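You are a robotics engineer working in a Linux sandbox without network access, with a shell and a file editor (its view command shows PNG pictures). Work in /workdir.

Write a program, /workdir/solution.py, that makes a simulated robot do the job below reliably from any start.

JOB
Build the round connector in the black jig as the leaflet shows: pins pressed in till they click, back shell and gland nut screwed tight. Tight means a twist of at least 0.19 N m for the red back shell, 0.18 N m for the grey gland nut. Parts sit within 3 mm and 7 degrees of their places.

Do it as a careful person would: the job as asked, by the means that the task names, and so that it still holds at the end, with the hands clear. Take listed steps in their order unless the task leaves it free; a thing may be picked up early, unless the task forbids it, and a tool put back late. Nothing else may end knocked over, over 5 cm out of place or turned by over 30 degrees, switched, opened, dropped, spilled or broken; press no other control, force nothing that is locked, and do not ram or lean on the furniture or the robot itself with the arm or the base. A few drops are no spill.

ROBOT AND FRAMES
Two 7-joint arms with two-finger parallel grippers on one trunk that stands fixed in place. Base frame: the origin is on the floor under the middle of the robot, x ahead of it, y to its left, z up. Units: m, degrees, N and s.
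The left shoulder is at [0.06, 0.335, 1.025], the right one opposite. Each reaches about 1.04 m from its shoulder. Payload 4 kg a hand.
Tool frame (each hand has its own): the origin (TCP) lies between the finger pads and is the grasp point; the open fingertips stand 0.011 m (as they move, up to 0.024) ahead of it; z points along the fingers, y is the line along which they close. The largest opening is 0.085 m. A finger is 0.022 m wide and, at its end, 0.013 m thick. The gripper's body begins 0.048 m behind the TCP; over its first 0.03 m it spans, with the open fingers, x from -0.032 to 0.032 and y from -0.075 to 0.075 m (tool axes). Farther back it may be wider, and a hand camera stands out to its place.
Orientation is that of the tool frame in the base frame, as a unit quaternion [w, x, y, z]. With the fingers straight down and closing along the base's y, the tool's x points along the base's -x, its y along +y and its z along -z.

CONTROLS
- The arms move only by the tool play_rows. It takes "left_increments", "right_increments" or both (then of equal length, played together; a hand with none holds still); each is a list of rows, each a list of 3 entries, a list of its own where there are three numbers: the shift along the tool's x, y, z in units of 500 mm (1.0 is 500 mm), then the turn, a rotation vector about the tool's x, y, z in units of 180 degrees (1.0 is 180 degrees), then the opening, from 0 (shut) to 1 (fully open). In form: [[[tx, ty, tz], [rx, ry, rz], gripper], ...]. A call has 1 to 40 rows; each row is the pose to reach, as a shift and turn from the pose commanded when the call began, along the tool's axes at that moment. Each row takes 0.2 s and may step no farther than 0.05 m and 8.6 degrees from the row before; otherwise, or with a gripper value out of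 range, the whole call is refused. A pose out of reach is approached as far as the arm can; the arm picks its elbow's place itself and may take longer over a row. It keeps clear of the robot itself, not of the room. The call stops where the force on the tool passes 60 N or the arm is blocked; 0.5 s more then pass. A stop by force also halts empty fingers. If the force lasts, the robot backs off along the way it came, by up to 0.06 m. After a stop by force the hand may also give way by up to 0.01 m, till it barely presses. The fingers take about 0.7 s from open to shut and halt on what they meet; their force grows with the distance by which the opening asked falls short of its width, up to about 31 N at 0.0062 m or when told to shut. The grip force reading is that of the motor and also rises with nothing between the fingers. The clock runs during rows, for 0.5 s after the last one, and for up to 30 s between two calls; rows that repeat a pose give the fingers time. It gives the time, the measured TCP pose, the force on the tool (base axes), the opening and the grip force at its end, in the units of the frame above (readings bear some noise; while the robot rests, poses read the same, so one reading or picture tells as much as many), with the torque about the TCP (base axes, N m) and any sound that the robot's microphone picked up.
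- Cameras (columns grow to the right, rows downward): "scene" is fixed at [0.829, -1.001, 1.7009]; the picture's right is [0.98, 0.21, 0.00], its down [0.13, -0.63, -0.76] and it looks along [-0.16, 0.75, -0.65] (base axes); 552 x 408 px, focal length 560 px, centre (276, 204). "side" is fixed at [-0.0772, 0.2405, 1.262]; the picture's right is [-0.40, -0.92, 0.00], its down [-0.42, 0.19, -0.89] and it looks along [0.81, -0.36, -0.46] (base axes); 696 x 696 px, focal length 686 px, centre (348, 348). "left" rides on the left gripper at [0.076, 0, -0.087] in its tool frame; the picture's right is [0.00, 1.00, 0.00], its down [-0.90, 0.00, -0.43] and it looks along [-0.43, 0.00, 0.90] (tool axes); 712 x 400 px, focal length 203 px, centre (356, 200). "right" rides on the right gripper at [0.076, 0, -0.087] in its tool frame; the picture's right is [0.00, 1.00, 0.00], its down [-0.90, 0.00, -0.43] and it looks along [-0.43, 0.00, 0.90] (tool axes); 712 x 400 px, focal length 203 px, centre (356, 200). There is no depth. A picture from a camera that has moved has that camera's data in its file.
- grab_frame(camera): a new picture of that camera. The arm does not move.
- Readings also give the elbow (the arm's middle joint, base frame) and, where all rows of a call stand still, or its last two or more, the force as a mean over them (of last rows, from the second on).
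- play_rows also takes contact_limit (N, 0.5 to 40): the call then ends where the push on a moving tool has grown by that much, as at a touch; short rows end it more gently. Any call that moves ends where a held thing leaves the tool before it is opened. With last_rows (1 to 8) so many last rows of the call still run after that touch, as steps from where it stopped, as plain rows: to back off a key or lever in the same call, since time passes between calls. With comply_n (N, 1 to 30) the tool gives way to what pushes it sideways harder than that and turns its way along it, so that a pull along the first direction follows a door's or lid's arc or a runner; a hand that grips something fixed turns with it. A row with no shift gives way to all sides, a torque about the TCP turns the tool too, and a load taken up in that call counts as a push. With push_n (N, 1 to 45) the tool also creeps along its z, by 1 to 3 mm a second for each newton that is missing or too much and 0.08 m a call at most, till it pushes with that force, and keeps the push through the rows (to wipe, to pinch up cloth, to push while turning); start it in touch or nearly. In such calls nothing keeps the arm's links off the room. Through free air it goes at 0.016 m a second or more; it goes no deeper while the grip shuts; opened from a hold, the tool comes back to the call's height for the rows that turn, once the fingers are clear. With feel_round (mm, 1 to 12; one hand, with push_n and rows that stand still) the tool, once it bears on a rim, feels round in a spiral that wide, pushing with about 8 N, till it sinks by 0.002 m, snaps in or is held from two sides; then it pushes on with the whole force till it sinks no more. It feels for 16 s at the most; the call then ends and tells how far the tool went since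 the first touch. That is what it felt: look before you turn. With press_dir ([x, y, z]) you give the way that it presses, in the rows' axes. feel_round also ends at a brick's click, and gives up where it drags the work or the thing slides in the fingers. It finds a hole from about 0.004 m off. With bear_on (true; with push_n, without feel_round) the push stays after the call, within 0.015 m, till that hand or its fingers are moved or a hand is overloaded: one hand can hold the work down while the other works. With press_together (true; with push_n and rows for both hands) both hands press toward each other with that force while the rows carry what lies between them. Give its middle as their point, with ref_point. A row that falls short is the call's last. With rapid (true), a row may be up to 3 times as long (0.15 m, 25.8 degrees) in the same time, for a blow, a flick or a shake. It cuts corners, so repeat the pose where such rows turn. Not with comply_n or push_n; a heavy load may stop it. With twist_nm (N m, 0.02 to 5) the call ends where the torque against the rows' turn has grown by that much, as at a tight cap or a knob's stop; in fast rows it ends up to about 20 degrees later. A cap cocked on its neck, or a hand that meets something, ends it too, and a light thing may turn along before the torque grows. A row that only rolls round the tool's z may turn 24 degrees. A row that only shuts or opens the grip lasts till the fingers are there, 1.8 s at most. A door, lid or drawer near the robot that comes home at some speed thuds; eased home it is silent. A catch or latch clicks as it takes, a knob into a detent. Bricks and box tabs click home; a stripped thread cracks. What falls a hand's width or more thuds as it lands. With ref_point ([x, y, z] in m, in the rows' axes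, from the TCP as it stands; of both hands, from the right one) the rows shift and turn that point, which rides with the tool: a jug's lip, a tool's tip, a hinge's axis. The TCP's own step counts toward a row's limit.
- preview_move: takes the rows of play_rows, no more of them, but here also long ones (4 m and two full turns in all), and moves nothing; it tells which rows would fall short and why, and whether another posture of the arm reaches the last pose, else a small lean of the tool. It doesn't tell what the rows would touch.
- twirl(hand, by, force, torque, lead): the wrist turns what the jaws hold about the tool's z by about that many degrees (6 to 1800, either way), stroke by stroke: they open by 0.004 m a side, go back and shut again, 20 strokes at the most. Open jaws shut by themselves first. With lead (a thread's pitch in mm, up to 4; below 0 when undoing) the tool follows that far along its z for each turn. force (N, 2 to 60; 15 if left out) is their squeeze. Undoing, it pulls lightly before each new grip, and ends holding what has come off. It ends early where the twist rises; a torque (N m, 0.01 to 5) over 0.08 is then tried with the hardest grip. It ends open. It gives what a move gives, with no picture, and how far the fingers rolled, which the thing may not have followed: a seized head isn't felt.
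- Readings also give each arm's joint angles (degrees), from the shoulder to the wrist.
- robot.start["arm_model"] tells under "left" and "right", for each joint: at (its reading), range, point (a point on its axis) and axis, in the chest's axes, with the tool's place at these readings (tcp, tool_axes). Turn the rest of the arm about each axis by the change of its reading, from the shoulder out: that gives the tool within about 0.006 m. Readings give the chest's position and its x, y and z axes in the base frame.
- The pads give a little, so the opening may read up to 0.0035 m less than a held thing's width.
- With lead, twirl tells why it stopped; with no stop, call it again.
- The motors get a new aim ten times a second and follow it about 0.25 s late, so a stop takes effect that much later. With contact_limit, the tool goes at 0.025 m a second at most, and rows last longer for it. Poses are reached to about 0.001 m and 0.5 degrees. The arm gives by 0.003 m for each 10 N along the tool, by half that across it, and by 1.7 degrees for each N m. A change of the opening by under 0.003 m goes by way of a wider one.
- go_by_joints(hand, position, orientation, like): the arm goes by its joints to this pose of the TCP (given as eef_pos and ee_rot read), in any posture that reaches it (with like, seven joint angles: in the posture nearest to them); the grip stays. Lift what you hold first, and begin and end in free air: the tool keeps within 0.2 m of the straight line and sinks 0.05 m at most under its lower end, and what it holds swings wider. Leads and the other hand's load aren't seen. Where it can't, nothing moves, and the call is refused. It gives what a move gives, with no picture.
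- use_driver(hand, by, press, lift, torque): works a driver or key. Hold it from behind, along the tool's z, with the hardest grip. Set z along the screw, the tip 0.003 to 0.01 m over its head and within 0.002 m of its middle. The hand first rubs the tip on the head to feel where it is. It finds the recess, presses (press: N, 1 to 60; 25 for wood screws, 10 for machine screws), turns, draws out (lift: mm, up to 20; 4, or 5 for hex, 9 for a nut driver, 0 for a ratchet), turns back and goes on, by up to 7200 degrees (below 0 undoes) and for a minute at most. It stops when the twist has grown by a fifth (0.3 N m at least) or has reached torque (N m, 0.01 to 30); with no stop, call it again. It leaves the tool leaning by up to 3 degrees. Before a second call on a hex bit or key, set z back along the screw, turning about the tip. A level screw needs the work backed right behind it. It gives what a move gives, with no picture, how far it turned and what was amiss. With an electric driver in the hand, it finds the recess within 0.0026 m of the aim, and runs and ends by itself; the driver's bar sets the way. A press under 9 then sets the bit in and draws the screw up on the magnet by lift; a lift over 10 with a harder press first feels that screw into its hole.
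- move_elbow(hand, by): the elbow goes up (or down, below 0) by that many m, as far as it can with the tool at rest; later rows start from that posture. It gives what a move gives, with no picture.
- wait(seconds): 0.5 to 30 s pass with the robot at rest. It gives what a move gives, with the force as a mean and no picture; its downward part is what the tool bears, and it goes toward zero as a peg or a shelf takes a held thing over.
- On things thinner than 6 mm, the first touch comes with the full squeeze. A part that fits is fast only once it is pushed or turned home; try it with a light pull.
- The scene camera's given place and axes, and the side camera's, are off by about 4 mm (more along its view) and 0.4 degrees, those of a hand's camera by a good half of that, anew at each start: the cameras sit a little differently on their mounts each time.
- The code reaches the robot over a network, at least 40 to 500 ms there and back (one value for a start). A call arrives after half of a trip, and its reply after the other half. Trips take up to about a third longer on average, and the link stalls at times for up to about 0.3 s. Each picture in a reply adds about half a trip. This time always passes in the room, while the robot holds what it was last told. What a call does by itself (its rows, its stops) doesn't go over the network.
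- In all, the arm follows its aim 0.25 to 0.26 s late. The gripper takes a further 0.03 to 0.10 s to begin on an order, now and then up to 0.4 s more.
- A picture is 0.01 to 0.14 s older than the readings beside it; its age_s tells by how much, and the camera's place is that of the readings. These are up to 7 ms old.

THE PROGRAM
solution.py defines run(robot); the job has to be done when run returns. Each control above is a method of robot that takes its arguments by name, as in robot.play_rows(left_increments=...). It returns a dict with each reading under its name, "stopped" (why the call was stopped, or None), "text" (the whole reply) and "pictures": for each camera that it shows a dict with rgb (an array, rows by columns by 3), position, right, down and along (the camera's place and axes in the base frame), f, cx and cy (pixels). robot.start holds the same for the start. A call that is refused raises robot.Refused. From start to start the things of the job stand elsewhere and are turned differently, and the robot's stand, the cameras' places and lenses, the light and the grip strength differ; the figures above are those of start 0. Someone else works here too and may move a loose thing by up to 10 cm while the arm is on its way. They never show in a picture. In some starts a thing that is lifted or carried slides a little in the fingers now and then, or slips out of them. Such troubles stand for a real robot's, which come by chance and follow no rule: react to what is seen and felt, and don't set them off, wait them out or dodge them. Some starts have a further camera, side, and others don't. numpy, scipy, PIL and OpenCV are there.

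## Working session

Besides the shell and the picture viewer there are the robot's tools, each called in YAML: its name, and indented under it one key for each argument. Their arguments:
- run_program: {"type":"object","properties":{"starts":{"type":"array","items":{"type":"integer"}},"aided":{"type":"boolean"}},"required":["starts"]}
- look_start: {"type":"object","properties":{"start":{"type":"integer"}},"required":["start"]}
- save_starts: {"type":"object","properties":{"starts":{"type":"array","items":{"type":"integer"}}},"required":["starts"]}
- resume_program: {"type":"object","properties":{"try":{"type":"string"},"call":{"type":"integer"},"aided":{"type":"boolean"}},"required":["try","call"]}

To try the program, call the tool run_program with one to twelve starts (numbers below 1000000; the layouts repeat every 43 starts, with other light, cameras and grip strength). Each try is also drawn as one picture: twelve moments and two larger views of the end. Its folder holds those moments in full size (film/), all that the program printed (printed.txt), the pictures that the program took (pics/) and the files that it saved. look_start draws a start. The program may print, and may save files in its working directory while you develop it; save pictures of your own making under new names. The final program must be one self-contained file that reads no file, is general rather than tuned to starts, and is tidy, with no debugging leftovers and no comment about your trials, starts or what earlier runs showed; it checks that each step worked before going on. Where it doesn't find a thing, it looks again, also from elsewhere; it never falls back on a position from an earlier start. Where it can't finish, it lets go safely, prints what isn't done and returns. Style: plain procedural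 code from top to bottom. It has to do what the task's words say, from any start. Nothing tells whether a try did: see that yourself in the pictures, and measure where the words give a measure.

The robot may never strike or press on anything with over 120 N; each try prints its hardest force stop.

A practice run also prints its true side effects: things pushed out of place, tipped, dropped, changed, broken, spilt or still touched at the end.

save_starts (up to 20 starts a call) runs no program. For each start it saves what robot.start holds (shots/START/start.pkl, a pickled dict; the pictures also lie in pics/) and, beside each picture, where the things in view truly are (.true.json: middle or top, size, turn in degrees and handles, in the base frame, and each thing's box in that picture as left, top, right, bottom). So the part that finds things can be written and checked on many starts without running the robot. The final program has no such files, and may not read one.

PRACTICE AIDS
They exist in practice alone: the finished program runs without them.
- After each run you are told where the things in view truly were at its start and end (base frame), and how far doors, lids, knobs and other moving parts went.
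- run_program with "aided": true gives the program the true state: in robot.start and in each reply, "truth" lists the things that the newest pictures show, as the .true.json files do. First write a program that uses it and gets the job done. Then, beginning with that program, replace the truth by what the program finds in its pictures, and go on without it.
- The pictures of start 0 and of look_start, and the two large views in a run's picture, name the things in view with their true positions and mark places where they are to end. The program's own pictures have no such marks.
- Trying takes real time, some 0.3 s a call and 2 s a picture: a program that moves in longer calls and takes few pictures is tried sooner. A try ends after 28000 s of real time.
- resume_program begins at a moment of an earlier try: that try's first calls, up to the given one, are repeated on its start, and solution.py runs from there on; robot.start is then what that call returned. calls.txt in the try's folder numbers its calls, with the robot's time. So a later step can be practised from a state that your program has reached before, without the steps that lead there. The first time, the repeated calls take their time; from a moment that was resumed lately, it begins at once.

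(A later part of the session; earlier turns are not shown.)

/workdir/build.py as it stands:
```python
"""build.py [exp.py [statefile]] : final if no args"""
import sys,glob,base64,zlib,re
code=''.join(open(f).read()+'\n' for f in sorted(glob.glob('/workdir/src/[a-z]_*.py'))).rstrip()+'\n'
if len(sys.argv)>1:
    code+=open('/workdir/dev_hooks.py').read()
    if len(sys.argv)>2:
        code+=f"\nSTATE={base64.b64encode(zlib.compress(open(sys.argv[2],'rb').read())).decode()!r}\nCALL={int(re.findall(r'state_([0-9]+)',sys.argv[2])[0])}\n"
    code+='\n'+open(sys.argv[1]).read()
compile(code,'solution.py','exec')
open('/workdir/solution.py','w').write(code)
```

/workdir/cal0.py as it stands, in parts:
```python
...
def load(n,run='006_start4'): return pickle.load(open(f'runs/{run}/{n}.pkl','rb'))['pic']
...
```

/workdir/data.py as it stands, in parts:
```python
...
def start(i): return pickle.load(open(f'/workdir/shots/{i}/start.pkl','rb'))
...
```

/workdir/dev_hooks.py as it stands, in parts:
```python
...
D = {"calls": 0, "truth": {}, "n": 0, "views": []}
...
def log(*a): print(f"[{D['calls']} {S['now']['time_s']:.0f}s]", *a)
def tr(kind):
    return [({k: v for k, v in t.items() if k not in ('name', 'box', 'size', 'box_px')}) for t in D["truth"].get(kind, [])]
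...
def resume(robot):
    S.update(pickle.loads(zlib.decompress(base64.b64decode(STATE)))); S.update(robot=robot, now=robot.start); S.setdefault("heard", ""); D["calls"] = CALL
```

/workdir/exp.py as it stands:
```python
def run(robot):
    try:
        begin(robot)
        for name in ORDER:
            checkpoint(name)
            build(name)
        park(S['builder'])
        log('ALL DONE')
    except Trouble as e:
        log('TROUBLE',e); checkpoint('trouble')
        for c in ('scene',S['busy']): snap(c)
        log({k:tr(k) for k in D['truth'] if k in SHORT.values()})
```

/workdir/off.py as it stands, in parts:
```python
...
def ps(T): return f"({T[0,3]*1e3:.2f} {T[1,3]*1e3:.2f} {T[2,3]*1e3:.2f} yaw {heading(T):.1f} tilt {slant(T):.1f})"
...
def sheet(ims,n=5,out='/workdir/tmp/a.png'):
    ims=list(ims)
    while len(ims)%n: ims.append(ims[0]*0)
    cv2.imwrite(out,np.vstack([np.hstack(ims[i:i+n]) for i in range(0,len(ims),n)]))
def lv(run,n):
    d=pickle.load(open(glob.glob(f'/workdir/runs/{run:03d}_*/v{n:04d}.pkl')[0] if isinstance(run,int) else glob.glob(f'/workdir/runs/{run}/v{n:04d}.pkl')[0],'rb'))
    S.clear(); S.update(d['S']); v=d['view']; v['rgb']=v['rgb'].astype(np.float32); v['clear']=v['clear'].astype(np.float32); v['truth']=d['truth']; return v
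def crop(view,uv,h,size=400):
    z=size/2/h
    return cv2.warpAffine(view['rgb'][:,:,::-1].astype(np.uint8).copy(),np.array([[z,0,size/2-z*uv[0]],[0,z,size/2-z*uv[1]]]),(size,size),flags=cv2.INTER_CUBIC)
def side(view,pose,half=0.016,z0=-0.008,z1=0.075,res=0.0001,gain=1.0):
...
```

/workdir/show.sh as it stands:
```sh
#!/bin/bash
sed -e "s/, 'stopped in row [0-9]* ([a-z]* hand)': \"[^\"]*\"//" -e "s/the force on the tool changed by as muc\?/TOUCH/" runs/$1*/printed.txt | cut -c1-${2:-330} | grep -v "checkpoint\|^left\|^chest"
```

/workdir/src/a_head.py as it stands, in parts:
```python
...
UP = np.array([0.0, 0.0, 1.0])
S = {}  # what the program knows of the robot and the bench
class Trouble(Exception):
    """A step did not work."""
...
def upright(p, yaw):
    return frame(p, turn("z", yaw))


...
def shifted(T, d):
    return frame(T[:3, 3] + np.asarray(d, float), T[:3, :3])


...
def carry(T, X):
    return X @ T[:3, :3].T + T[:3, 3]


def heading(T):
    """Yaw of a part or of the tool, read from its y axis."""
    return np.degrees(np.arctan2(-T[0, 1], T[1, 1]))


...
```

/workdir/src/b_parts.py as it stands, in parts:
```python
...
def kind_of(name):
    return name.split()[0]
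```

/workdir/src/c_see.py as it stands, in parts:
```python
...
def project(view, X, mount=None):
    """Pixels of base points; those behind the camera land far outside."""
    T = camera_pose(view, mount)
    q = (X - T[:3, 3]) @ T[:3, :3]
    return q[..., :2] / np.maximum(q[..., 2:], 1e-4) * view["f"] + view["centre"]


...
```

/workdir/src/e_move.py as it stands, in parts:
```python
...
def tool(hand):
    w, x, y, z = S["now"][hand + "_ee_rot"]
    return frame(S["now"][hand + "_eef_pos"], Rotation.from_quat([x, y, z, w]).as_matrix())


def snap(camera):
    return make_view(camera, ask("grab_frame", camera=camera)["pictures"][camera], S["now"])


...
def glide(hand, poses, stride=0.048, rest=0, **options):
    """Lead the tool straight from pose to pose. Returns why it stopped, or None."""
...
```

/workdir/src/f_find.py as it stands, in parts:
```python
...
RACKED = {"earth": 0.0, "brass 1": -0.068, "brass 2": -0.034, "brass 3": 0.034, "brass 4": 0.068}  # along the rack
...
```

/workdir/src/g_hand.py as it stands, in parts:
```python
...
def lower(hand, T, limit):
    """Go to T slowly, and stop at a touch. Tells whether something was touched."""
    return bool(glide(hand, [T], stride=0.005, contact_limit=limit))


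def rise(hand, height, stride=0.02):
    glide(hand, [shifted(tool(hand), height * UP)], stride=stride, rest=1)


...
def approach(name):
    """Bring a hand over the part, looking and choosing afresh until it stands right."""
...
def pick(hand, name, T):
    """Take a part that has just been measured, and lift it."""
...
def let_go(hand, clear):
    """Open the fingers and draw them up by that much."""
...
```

View /workdir/start0/pics/000_side.png

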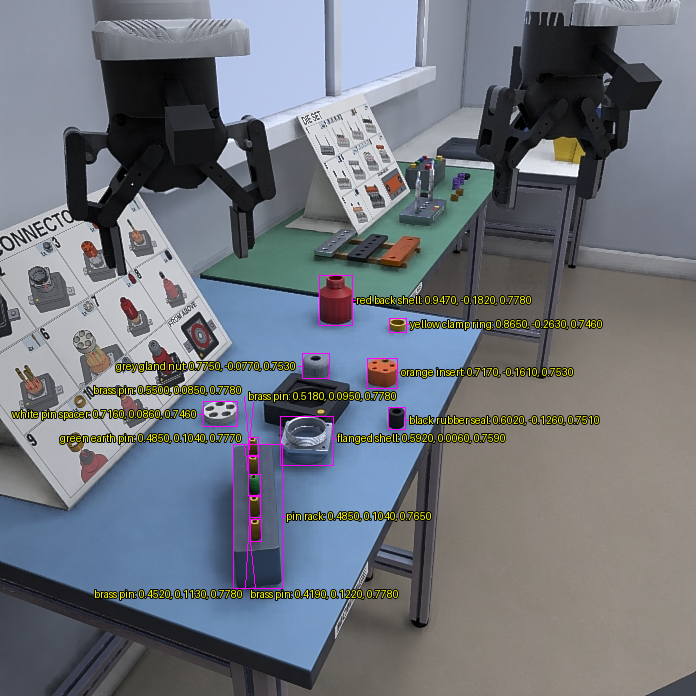

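```bash
cd /workdir && cat > t.py <<'E'
exec(open('off.py').read())
ims=[]
for run,n in (('015_start0',72),('015_start0',74),('015_start5',63),('015_start5',65),('015_start5',76),('015_start1',57),('015_start1',59),('015_start1',125),('015_start1',127),('015_start1',151)):
    v=lv(run,n); h=S['held']; k=kind_of(h['name'])
    pose=v['tool']@h['pose']
    uv=project(v,carry(pose,np.array([0,0,0.035])))
    ims.append(crop(v,uv,50,380))
    print(run,n,uv, v['truth'][k] if k=='earth' else '', ps(pose))
sheet(ims)
E
python t.py
```

```text
015_start0 72 [356.45 221.22] [{'name': 'green earth pin', 'centre': [0.484, 0.103, 0.832], 'size': [0.011, 0.011, 0.066], 'yaw': -16.0, 'tilt': 0, 'foot_top_z': [0.799, 0.865]}] (484.85 102.31 797.87 yaw 166.0 tilt 0.0)
015_start0 74 [356.48 221.37] [{'name': 'green earth pin', 'centre': [0.69, -0.017, 0.843], 'size': [0.011, 0.011, 0.066], 'yaw': -106.0, 'tilt': 0, 'foot_top_z': [0.81, 0.876]}] (689.36 -17.44 808.66 yaw 75.2 tilt 0.1)
015_start5 63 [349.51 213.65] [{'name': 'green earth pin', 'centre': [0.419, 0.082, 0.832], 'size': [0.011, 0.011, 0.066], 'yaw': -49.0, 'tilt': 1, 'foot_top_z': [0.799, 0.865]}] (419.18 80.74 798.09 yaw 129.9 tilt 0.0)
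015_start5 65 [349.88 214.96] [{'name': 'green earth pin', 'centre': [0.583, -0.052, 0.847], 'size': [0.011, 0.011, 0.066], 'yaw': -104.0, 'tilt': 2, 'foot_top_z': [0.814, 0.88]}] (579.90 -55.28 808.72 yaw 75.2 tilt 0.3)
015_start5 76 [349.83 214.71] [{'name': 'green earth pin', 'centre': [0.586, -0.051, 0.853], 'size': [0.011, 0.011, 0.066], 'yaw': -91.0, 'tilt': 3, 'foot_top_z': [0.819, 0.886]}] (582.92 -54.56 810.83 yaw 75.1 tilt 0.3)
015_start1 57 [358.24 219.6 ] [{'name': 'green earth pin', 'centre': [0.558, 0.154, 0.832], 'size': [0.011, 0.011, 0.066], 'yaw': -43.0, 'tilt': 0, 'foot_top_z': [0.799, 0.865]}] (557.74 154.11 799.18 yaw 138.1 tilt 0.1)
015_start1 59 [358.37 220.92] [{'name': 'green earth pin', 'centre': [0.617, -0.02, 0.844], 'size': [0.011, 0.011, 0.066], 'yaw': -105.0, 'tilt': 0, 'foot_top_z': [0.811, 0.877]}] (618.30 -18.74 810.50 yaw 75.6 tilt 0.4)
015_start1 125 [358.3  221.51]  (533.79 177.30 801.45 yaw 138.0 tilt 0.1)
015_start1 127 [358.64 221.5 ]  (605.11 -44.57 809.89 yaw 60.5 tilt 0.3)
015_start1 151 [358.71 220.94]  (620.10 -36.00 810.54 yaw 150.6 tilt 0.1)
```

View /workdir/tmp/a.png

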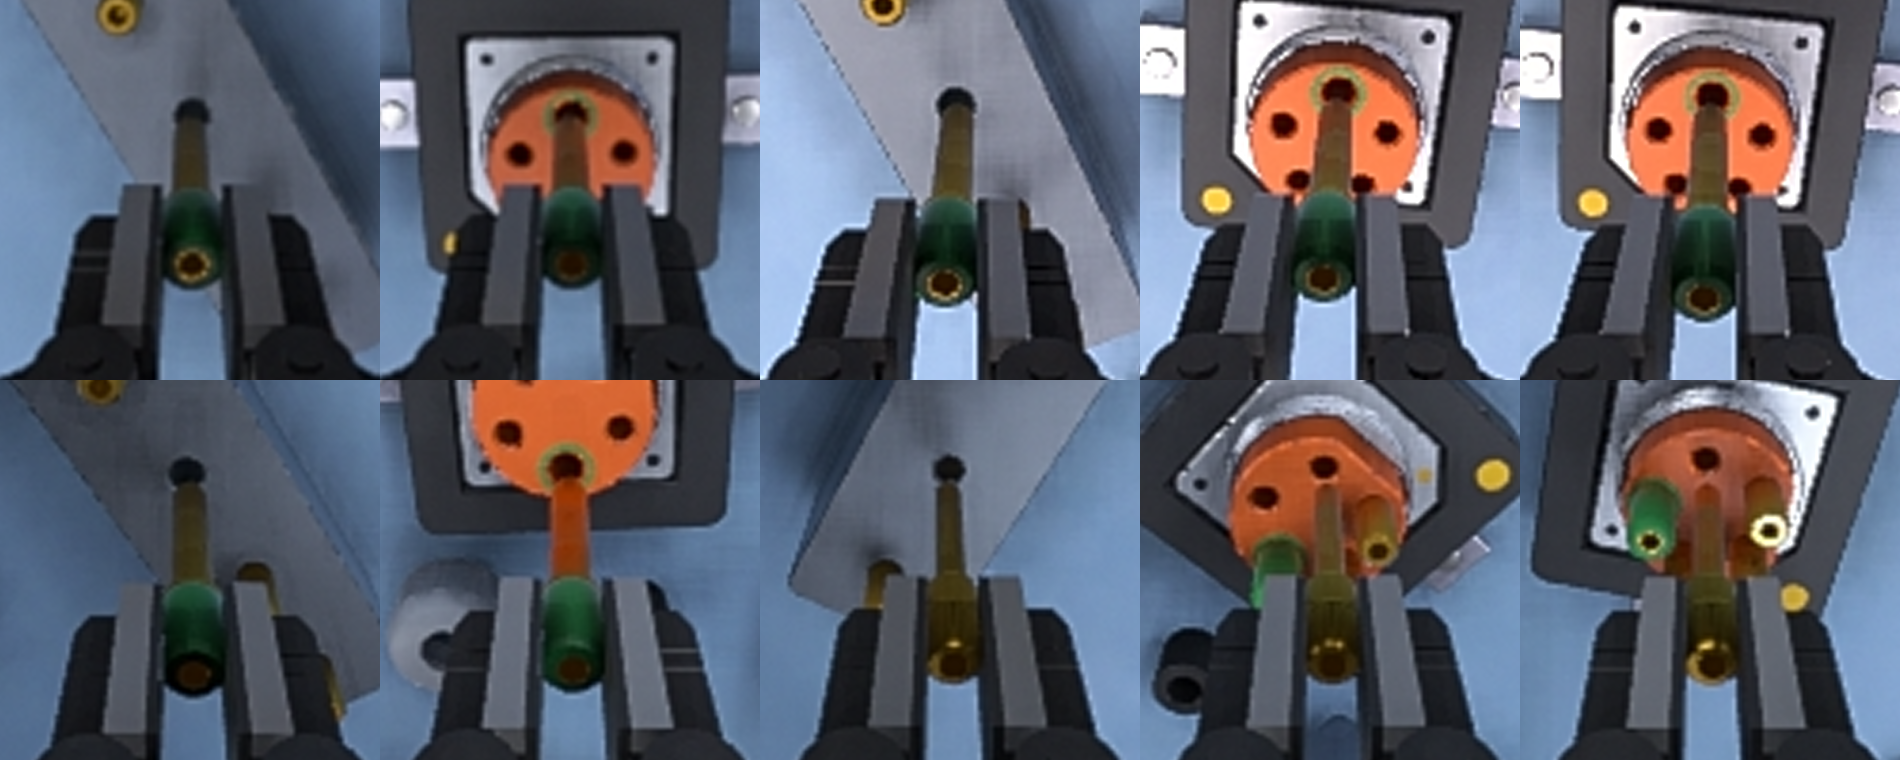

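```bash
cd /workdir && for s in 2 3 6; do echo "--- $s"; ./show.sh 015_start$s 330 | tail -16; done; cat runs/015_start2/calls.txt | tail -14; ls runs/015_start2
```

```text
--- 2
[0 0s] survey 0.7450000000000001 {'leaflet': '(716.3 313.7 745.0 y-48.0 t0.0)', 'jig': '(606.3 108.7 745.0 y-0.0 t0.0)', 'rack': '(421.3 221.2 745.0 y168.0 t0.0)', 'earth': '(421.3 221.2 749.0 y168.0 t0.0)', 'back': '(788.8 -58.8 745.0 y-0.0 t0.0)', 'insert': '(431.3 376.2 745.0 y-0.0 t0.0)', 'spacer': '(836.3 61.2 745.0 y-0.0 t
[12 44s] calibrated left (608.1 113.1 739.2 y-45.0 t0.0) [-0.16  0.52  1.05  1.24  3.01  0.21] 0.95
[12 44s] survey 0.7391726582303378 {'leaflet': '(714.4 322.5 739.2 y-48.0 t0.0)', 'jig': '(608.1 113.1 739.2 y-45.0 t0.0)', 'rack': '(419.4 220.0 739.2 y166.0 t0.0)', 'earth': '(419.4 220.0 743.2 y166.0 t0.0)', 'back': '(794.4 -32.5 739.2 y-0.0 t0.0)', 'insert': '(429.4 377.5 739.2 y-0.0 t0.0)', 'spacer': '(839.4 67.5 739.2 y-0.
[12 44s] choose shell left (674.4 -27.5 788.2 y-120.0 t0.0) False
[14 61s] look_for shell True (673.4 -25.2 739.2 y-68.9 t0.0) q 0.77
[14 61s]        ERR [ 0.4 -0.2 -0.8] tilt 0 dyaw 0.1
[14 61s] choose shell left (673.4 -25.2 788.2 y-135.0 t0.0) False
[22 71s] picked shell [-0.31  0.01 49.13] axis [ 0.26 -0.02]
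[23 71s] held shell q 0.66 [-0.82 -0.1  49.72] axis [-0.16 -0.04] w 0.0501
[23 71s]        ERR [-0.7 -0.7 -1.8] tilt 0 dyaw -0.4
[24 74s] play_rows {'stopped': 'stopped in row 7 (left hand): the held thing left the tool; the commanded pose is now the measured one'} [-0.4, 0.1, -1.8] w 0.0001
[24 74s] TROUBLE the arm was stopped on its way: stopped in row 7 (left hand): the held thing left the tool; the commanded pose is now the measured one
[26 74s] {'shell': [{'centre': [0.695, -0.029, 0.759], 'yaw': -66.0, 'tilt': 0, 'foot_top_z': [0.74, 0.778]}], 'insert': [{'centre': [0.431, 0.377, 0.753], 'yaw': -141.0, 'tilt': 0, 'foot_top_z': [0.74, 0.766]}], 'spacer': [{'centre': [0.839, 0.067, 0.746], 'yaw': 40.0, 'tilt': 0, 'foot_top_z': [0.74, 0.752]}], 'seal': [{'centre
--- 3
[0 0s] survey 0.7450000000000001 {'leaflet': '(682.5 -420.0 745.0 y-93.0 t0.0)', 'jig': '(412.5 -350.0 745.0 y-0.0 t0.0)', 'rack': '(440.0 -160.0 745.0 y94.0 t0.0)', 'earth': '(440.0 -160.0 749.0 y94.0 t0.0)', 'back': '(495.0 -467.5 745.0 y-0.0 t0.0)', 'insert': '(327.5 -107.5 745.0 y-0.0 t0.0)', 'spacer': '(450.0 -570.0 745.0 y
[11 38s] calibrated right (410.1 -350.0 747.4 y-90.4 t0.0) [-1.4   2.38 -5.65  1.81  2.36  5.9 ] 0.9
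[11 38s] survey 0.7473850652425418 {'leaflet': '(690.0 -417.5 747.4 y-93.0 t0.0)', 'jig': '(410.1 -350.0 747.4 y-90.4 t0.0)', 'rack': '(440.0 -160.0 747.4 y94.0 t0.0)', 'earth': '(440.0 -160.0 751.4 y94.0 t0.0)', 'back': '(495.0 -467.5 747.4 y-0.0 t0.0)', 'insert': '(330.0 -110.0 747.4 y-0.0 t0.0)', 'spacer': '(450.0 -570.0 747.
[11 38s] choose shell right (585.0 -107.5 796.4 y-45.0 t0.0) False
[13 55s] look_for shell True (584.9 -111.1 747.4 y78.7 t0.0) q 0.7
[13 55s]        ERR [-0.1 -0.1  7.4] tilt 0 dyaw -0.3
[13 55s] choose shell right (584.9 -111.1 796.4 y-45.0 t0.0) False
[24 72s] TROUBLE the fingers missed the shell
[26 72s] {'shell': [{'centre': [0.569, -0.126, 0.759], 'yaw': 77.0, 'tilt': 0, 'foot_top_z': [0.74, 0.778]}], 'insert': [{'centre': [0.33, -0.105, 0.753], 'yaw': -5.0, 'tilt': 0, 'foot_top_z': [0.74, 0.766]}], 'spacer': [{'centre': [0.453, -0.569, 0.746], 'yaw': -102.0, 'tilt': 0, 'foot_top_z': [0.74, 0.752]}], 'seal': [{'centre
--- 6
[13 57s] choose shell right (458.7 5.6 787.9 y150.0 t0.0) False
[15 61s] look_for shell True (458.5 5.6 738.9 y138.5 t0.0) q 0.7
[15 61s]        ERR [-0.5 -0.4 -1.1] tilt 0 dyaw -0.5
[15 61s] choose shell right (458.5 5.6 787.9 y150.0 t0.0) False
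[24 75s] picked shell [-0.08  0.13 50.35] axis [ 0.41 -0.23]
[25 75s] held shell q 0.71 [-0.57  0.13 50.65] axis [ 0.28 -0.26] w 0.0505
[25 75s]        ERR [-1.2  0.5 -0.6] tilt 0 dyaw -0.4
[27 82s] held shell q 0.68 [-0.38  0.16 50.61] axis [ 0.28 -0.29] w 0.0505
[27 82s]        ERR [ 1.1 -0.7 -1.4] tilt 0 dyaw -0.2
[30 88s] set_in shell [ 0.82 -1.1  -0.35]
[33 91s] seated shell q 0.81 off [-0.2  -0.77  0.32] ERR [-0.4  0.  -0.7] tilt 0 dyaw -0.3
[33 91s] choose insert right (570.0 -100.0 776.8 y-45.0 t0.0) False
[35 94s] look_for insert False (570.0 -100.0 738.9 y-0.0 t0.0) q 0.39
[35 94s]        ERR [-58.   -0.2  -1.1] tilt 0 dyaw 43.0
[35 94s] TROUBLE the insert is not where it was
[37 94s] {'shell': [{'centre': [0.573, 0.077, 0.763], 'yaw': -45.0, 'tilt': 0, 'foot_top_z': [0.744, 0.782]}], 'insert': [{'centre': [0.628, -0.098, 0.753], 'yaw': -43.0, 'tilt': 0, 'foot_top_z': [0.74, 0.766]}], 'spacer': [{'centre': [0.63, 0.004, 0.746], 'yaw': -151.0, 'tilt': 0, 'foot_top_z': [0.74, 0.752]}], 'seal': [{'centr
13 60.7 s play_rows
14 60.8 s grab_frame
15 63.5 s play_rows
16 64.8 s play_rows
17 65.8 s play_rows
18 66.8 s play_rows
19 67.7 s play_rows
20 68.7 s play_rows
21 70.0 s play_rows
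22 71.2 s play_rows
23 71.3 s grab_frame
24 73.6 s play_rows
25 73.6 s grab_frame
26 73.7 s grab_frame
calls.txt
film
film.png
pics
printed.txt
solution.py
state_0012_shell.pkl
state_0024_trouble.pkl
v0004.pkl
v0006.pkl
v0008.pkl
v0010.pkl
v0012.pkl
v0014.pkl
v0023.pkl
v0025.pkl
v0026.pkl
```

```bash
cd /workdir && cat > exp2.py <<'E'
def tpose(kind):
    h=S['held']['hand']; T=tool(h); best=None
    for t in D['truth'][kind]:
        p=carry(np.linalg.inv(T),np.array(t['centre']))*1000
        if best is None or np.linalg.norm(p)<np.linalg.norm(best[0]): best=(p,t['tilt'],t['yaw']-round(heading(T)))
    return best
def run(robot):
    resume(robot)
    for name in ('shell','shell','insert','back','seal','nut','brass 1','brass 2','earth'):
        try:
            hand,T,fetch=approach(name)
            pick(hand,name,T); snap(hand); log('P',name,tpose(kind_of(name)), S['now'][hand+'_grasp_force'])
            A=tool(hand)
            for k in range(4):
                B=shifted(A,(0.0,0.0,0.07)); C=shifted(B,(-0.1,0,0))
                r=glide(hand,[B,C,B,A],rest=1)
                if r: raise Trouble(r[:70])
                snap(hand); log('  carried',k,tpose(kind_of(name)),S['now'][hand+'_width'])
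            lower(hand,shifted(A,(0,0,-0.055 if name in RACKED else -0.022)),3)
            let_go(hand,0.04)
        except Trouble as e:
            log('TROUBLE',name,e); S['held']=None; S['opening'][S['busy']]=0.085; rise(S['busy'],0.03); snap(S['busy']); log(tr(kind_of(name)))
E
python build.py exp2.py runs/015_start2/state_0012_shell.pkl
```

```text
(no output)
```

resume_program:
  try: "015_start2"
  call: 12
  aided: true

```text
start 2: the program ran to its end; ended at 289 s after 166 calls; force stops 0; side effects: none; picture: runs/016_start2/film.png
truly, at the start (base frame, m): flanged shell middle [0.673, -0.025, 0.759], turned -69.0 degrees; orange insert middle [0.431, 0.377, 0.753], turned -141.0 degrees; white pin spacer middle [0.839, 0.067, 0.746], turned 40.0 degrees; black rubber seal middle [0.704, 0.141, 0.751], turned -63.0 degrees; yellow clamp ring middle [0.512, 0.13, 0.746], turned 1.0 degrees; green earth pin middle [0.421, 0.219, 0.777], turned -11.0 degrees; brass pin middle [0.354, 0.232, 0.778], turned -11.0 degrees; brass pin middle [0.387, 0.225, 0.778], turned -11.0 degrees; brass pin middle [0.454, 0.212, 0.778], turned -11.0 degrees; brass pin middle [0.487, 0.205, 0.778], turned -11.0 degrees; red back shell middle [0.796, -0.033, 0.778], turned 34.0 degrees; grey gland nut middle [0.898, 0.109, 0.753], turned -96.0 degrees; leaflet middle [0.717, 0.323, 0.873], turned -48.0 degrees; pin rack middle [0.421, 0.219, 0.765], turned -11.0 degrees
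truly, at the end (base frame, m): flanged shell middle [0.757, -0.156, 0.759], turned 99.0 degrees; orange insert middle [0.431, 0.377, 0.753], turned -143.0 degrees; white pin spacer middle [0.839, 0.067, 0.746], turned 40.0 degrees; black rubber seal middle [0.702, 0.14, 0.751], turned -63.0 degrees; yellow clamp ring middle [0.512, 0.13, 0.746], turned 1.0 degrees; green earth pin middle [0.42, 0.219, 0.777], turned 2.0 degrees; brass pin middle [0.354, 0.232, 0.778], turned -11.0 degrees; brass pin middle [0.387, 0.225, 0.778], turned -11.0 degrees; brass pin middle [0.454, 0.212, 0.778], turned -11.0 degrees; brass pin middle [0.488, 0.206, 0.778], turned -11.0 degrees; red back shell middle [0.796, -0.033, 0.778], turned 35.0 degrees; grey gland nut middle [0.901, 0.11, 0.753], turned -95.0 degrees; pin rack middle [0.421, 0.219, 0.765], turned -11.0 degrees; leaflet middle [0.717, 0.325, 0.873], turned -48.0 degrees
truly, parts that move: door lever turns from 0 (shut) to 40 (open) degrees: -0 at the start, -0 to -0 on the way, -0 at the end
 [-14.89  -0.    27.08] axis [43.84  0.  ]
[102 174s] P nut (array([-3.44,  0.71, 15.64]), 0, 40.0) 42.2
[104 177s]   carried 0 (array([-4.77, -0.31, 17.32]), 0, 40.0) 0.0406
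[106 181s]   carried 1 (array([-4.62,  0.36, 16.81]), 0, 40.0) 0.0406
[108 185s]   carried 2 (array([-4.32,  0.47, 16.76]), 0, 40.0) 0.0406
[110 188s]   carried 3 (array([-4.75,  0.1 , 16.99]), 0, 40.0) 0.0406
[113 192s] choose brass 1 left (485.4 203.6 821.6 y120.0 t0.0) False
[116 203s] look_for brass 1 True (487.1 205.8 746.2 y166.0 t0.0) q 0.88
[116 203s]        ERR [ 0.1  0.8 -0.3] tilt 0 dyaw -0.0
[116 203s] choose brass 1 left (487.1 205.8 821.6 y120.0 t0.0) False
[124 213s] picked brass 1 [ 0.11 -0.31 75.83] axis [-0.08  0.31]
[125 213s] P brass 1 (array([ 0.57,  0.29, 43.3 ]), 0, -131.0) 43.0
[127 216s]   carried 0 (array([ 1.06, -0.35, 43.1 ]), 0, -131.0) 0.0094
[129 218s]   carried 1 (array([ 0.29, -0.22, 43.7 ]), 0, -131.0) 0.0094
[131 221s]   carried 2 (array([ 0.79,  0.3 , 43.3 ]), 0, -131.0) 0.0094
[133 224s]   carried 3 (array([ 1.14, -0.3 , 43.5 ]), 0, -131.0) 0.0094
[136 230s] choose brass 2 left (452.4 211.8 821.6 y135.0 t0.0) False
[138 232s] look_for brass 2 True (453.8 212.0 746.2 y166.0 t0.0) q 0.75
[138 232s]        ERR [-0.2 -0.  -0.3] tilt 0 dyaw 0.0
[138 232s] choose brass 2 left (453.8 212.0 821.6 y135.0 t0.0) False
[144 241s] picked brass 2 [-0.3  -0.06 75.43] axis [0.15 0.06]
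[145 241s] P brass 2 (array([-0.33, -0.4 , 43.  ]), 0, -146.0) 43.3
[147 244s]   carried 0 (array([-0.47, -0.4 , 42.9 ]), 0, -146.0) 0.0096
[149 247s]   carried 1 (array([-0.39,  0.52, 43.3 ]), 0, -146.0) 0.0096
[151 250s]   carried 2 (array([-0.4 ,  0.24, 43.3 ]), 0, -146.0) 0.0096
[153 253s]   carried 3 (array([-0.21,  0.35, 43.  ]), 0, -146.0) 0.0096
[156 258s] choose earth left (419.4 220.0 821.6 y120.0 t0.0) False
[158 262s] look_for earth True (420.2 219.3 743.2 y166.0 t0.0) q 0.76
[158 262s]        ERR [-0.8  0.3 -0.8] tilt 0 dyaw -0.0
[158 262s] choose earth left (420.2 219.3 821.6 y120.0 t0.0) False
[166 272s] picked earth [-0.46 -0.09 78.93] axis [0.31 0.08]
[167 272s] P earth (array([ 0.29,  0.01, 45.2 ]), 0, -131.0) 43.5
[169 275s]   carried 0 (array([ 0.44,  0.34, 45.3 ]), 0, -131.0) 0.011
[171 278s]   carried 1 (array([ 0.82, -0.23, 45.6 ]), 0, -131.0) 0.011
[173 281s]   carried 2 (array([ 0.34, -0.39, 45.2 ]), 0, -118.0) 0.011
[175 284s]   carried 3 (array([ 0.55, -0.16, 45.3 ]), 0, -118.0) 0.011
[176 287s] play_rows {'stopped': 'TOUCH z822.2'} [0.3, 0.3, 1.3] w 0.011
```

```bash
cd /workdir; grep -v "ERR\|choose\|look_for" runs/016_start2/printed.txt | cut -c1-250 | head -50
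```

```text
[18 52s] picked shell [-0.08 -0.03 49.83] axis [0.11 0.04]
[19 52s] P shell (array([ 0.01,  0.19, 30.3 ]), 0, 66.0) 42.0
[20 55s] play_rows {'stopped': 'stopped in row 7 (left hand): the held thing left the tool; the commanded pose is now the measured one'} [0.4, 0.3, 1.0] w 0.0
[20 55s] TROUBLE shell stopped in row 7 (left hand): the held thing left the tool; the comman
[22 56s] [{'centre': [0.757, -0.156, 0.759], 'yaw': 99.0, 'tilt': 180, 'foot_top_z': [0.74, 0.778]}]
[24 59s] TROUBLE shell the shell is not where it was
[26 62s] [{'centre': [0.757, -0.156, 0.759], 'yaw': 99.0, 'tilt': 180, 'foot_top_z': [0.74, 0.778]}]
[36 79s] picked insert [ 0.05  0.08 37.83] axis [-0.14 -0.21]
[37 79s] P insert (array([ 1.11,  0.54, 24.5 ]), 0, -306.0) 42.1
[39 82s]   carried 0 (array([ 1.01,  1.31, 23.7 ]), 0, -306.0) 0.0452
[41 85s]   carried 1 (array([-0. ,  1.2, 27.9]), 2, -308.0) 0.0452
[43 88s]   carried 2 (array([ 0.6 ,  1.14, 28.6 ]), 2, -308.0) 0.0452
[45 90s]   carried 3 (array([ 0.81,  1.02, 28.49]), 2, -307.0) 0.0452
[46 92s] play_rows {'stopped': 'TOUCH z781.3'} [0.0, -0.3, -1.1] w 0.0452
[58 110s] picked back [-18.76   0.    43.69] axis [28.51 -0.01]
[59 110s] P back (array([ 0.72, -0.33,  9.98]), 0, -101.0) 42.7
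[61 113s]   carried 0 (array([ 1.2 ,  0.38, 10.83]), 0, -101.0) 0.0581
[63 116s]   carried 1 (array([ 1.04,  0.05, 10.65]), 0, -101.0) 0.0581
[65 119s]   carried 2 (array([0.87, 0.1 , 9.72]), 0, -101.0) 0.0581
[67 122s]   carried 3 (array([ 0.94,  0.3 , 10.  ]), 0, -100.0) 0.0581
[80 139s] picked seal [-0.22  0.01 38.23] axis [ 0.16 -0.04]
[81 139s] P seal (array([ 0.54, -0.02, 25.8 ]), 0, -123.0) 42.6
[83 142s]   carried 0 (array([-0.02,  0.11, 26.2 ]), 0, -123.0) 0.0219
[85 145s]   carried 1 (array([-0.1 ,  0.38, 26.5 ]), 0, -123.0) 0.0219
[87 148s]   carried 2 (array([-0.38,  0.08, 26.6 ]), 0, -123.0) 0.0219
[89 150s]   carried 3 (array([ 0.01, -0.52, 26.3 ]), 1, -123.0) 0.0219
[90 152s] play_rows {'stopped': 'TOUCH z777.5'} [0.3, -0.2, 0.1] w 0.0219
[101 174s] picked nut [-14.89  -0.    27.08] axis [43.84  0.  ]
[102 174s] P nut (array([-3.44,  0.71, 15.64]), 0, 40.0) 42.2
[104 177s]   carried 0 (array([-4.77, -0.31, 17.32]), 0, 40.0) 0.0406
[106 181s]   carried 1 (array([-4.62,  0.36, 16.81]), 0, 40.0) 0.0406
[108 185s]   carried 2 (array([-4.32,  0.47, 16.76]), 0, 40.0) 0.0406
[110 188s]   carried 3 (array([-4.75,  0.1 , 16.99]), 0, 40.0) 0.0406
[124 213s] picked brass 1 [ 0.11 -0.31 75.83] axis [-0.08  0.31]
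[125 213s] P brass 1 (array([ 0.57,  0.29, 43.3 ]), 0, -131.0) 43.0
[127 216s]   carried 0 (array([ 1.06, -0.35, 43.1 ]), 0, -131.0) 0.0094
[129 218s]   carried 1 (array([ 0.29, -0.22, 43.7 ]), 0, -131.0) 0.0094
[131 221s]   carried 2 (array([ 0.79,  0.3 , 43.3 ]), 0, -131.0) 0.0094
[133 224s]   carried 3 (array([ 1.14, -0.3 , 43.5 ]), 0, -131.0) 0.0094
[144 241s] picked brass 2 [-0.3  -0.06 75.43] axis [0.15 0.06]
[145 241s] P brass 2 (array([-0.33, -0.4 , 43.  ]), 0, -146.0) 43.3
[147 244s]   carried 0 (array([-0.47, -0.4 , 42.9 ]), 0, -146.0) 0.0096
[149 247s]   carried 1 (array([-0.39,  0.52, 43.3 ]), 0, -146.0) 0.0096
[151 250s]   carried 2 (array([-0.4 ,  0.24, 43.3 ]), 0, -146.0) 0.0096
[153 253s]   carried 3 (array([-0.21,  0.35, 43.  ]), 0, -146.0) 0.0096
[166 272s] picked earth [-0.46 -0.09 78.93] axis [0.31 0.08]
[167 272s] P earth (array([ 0.29,  0.01, 45.2 ]), 0, -131.0) 43.5
[169 275s]   carried 0 (array([ 0.44,  0.34, 45.3 ]), 0, -131.0) 0.011
[171 278s]   carried 1 (array([ 0.82, -0.23, 45.6 ]), 0, -131.0) 0.011
[173 281s]   carried 2 (array([ 0.34, -0.39, 45.2 ]), 0, -118.0) 0.011
```

```bash
cd /workdir && ls runs; python - <<'E'
import pickle,glob
s=pickle.load(open('shots/0/start.pkl','rb'))
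for j in s['arm_model']['right']['joints'] if 'joints' in s['arm_model']['right'] else s['arm_model']['right'].items(): print(j)
n=0
for f in sorted(glob.glob('runs/*/v*.pkl')):
    d=pickle.load(open(f,'rb'))
    if d['S'].get('held'): n+=1
print(n)
E
```

```text
003_start4
004_start4
005_start4
006_start4
007_start4
008_start4
009_start4
010_start4
011_start4
012_start4
013_start4
014_start4
015_start0
015_start1
015_start2
015_start3
015_start5
015_start6
016_start2
('at', [-16.84, 18.32, -54.8, 83.47, 14.92, 85.78, 142.34])
('range', [[-175.0, 175.0], [-126.0, 126.0], [-175.0, 175.0], [2.0, 145.0], [-175.0, 175.0], [-117.0, 117.0], [-175.0, 175.0]])
('point', [[0.06, -0.33, -0.1284], [0.0584, -0.3351, 0.0], [0.1199, -0.3604, 0.1997], [0.1795, -0.3746, 0.4011], [0.3405, -0.2427, 0.3877], [0.424, -0.1781, 0.38], [0.4241, -0.1777, 0.2126]])
('axis', [[0.0, 0.0, 1.0], [0.2898, 0.9571, 0.0], [-0.3009, 0.0911, -0.9493], [-0.5754, 0.7765, 0.2569], [-0.7898, -0.6091, 0.0721], [-0.6107, 0.7919, 0.0001], [-0.0012, -0.0011, 1.0]])
('slides', [False, False, False, False, False, False, False])
('tcp', [0.4243, -0.1776, 0.0705])
('tool_axes', [[-1.0, 0.0004, -0.0012], [0.0004, 1.0, 0.0011], [0.0012, 0.0011, -1.0]])
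119
```

```bash
cd /workdir && cat > heldset.py <<'E'
exec(open('off.py').read())
H={"shell": .038, "insert": .026, "earth": .066, "brass": .063, "spacer": .012, "back": .076, "seal": .022, "ring": .012, "nut": .0265}
def cases(pattern='runs/01[0-9]*/v*.pkl'):
    for f in sorted(glob.glob(pattern)):
        run,n=f.split('/')[1],int(f[-8:-4])
        v=lv(run,n)
        h=S.get('held')
        if not h or v['camera']!=h['hand'] or not v['truth']: continue
        k=kind_of(h['name']); pose=v['tool']@h['pose']
        c=carry(pose,np.array([0,.0018*(k=='insert'),H[k]/2]))
        t=min(v['truth'][k],key=lambda t:np.linalg.norm(c-t['centre']))
        if np.linalg.norm(c-t['centre'])>0.02: continue
        yield run,n,v,k,t
E
cat > t.py <<'E'
exec(open('heldset.py').read())
ims=[]
for run,n,v,k,t in cases():
    if k not in('earth','brass') or run[:3] in('010','011','012','013'): continue
    pose=v['tool']@S['held']['pose']
    pose=upright(np.array(t['centre'])-H[k]/2*UP,0)
    if len(ims)<24: ims.append(side(v,pose,half=0.008,z0=-0.012,z1=0.085,res=0.0002,gain=1.6)); print(run,n,k,t['tilt'])
ims=[cv2.resize(i,None,fx=1,fy=1.6) for i in ims]
sheet(ims,24)
E
python t.py
```

```text
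015_start0 72 earth 0
015_start0 74 earth 0
015_start1 57 earth 0
015_start1 59 earth 0
015_start1 77 brass 0
015_start1 79 brass 1
015_start1 104 brass 0
015_start1 106 brass 1
015_start1 125 brass 0
015_start1 127 brass 0
015_start1 149 brass 0
015_start1 151 brass 0
015_start5 63 earth 1
015_start5 65 earth 2
015_start5 76 earth 3
016_start2 125 brass 0
016_start2 127 brass 0
016_start2 129 brass 0
016_start2 131 brass 0
016_start2 133 brass 0
016_start2 145 brass 0
016_start2 147 brass 0
016_start2 149 brass 0
016_start2 151 brass 0
```

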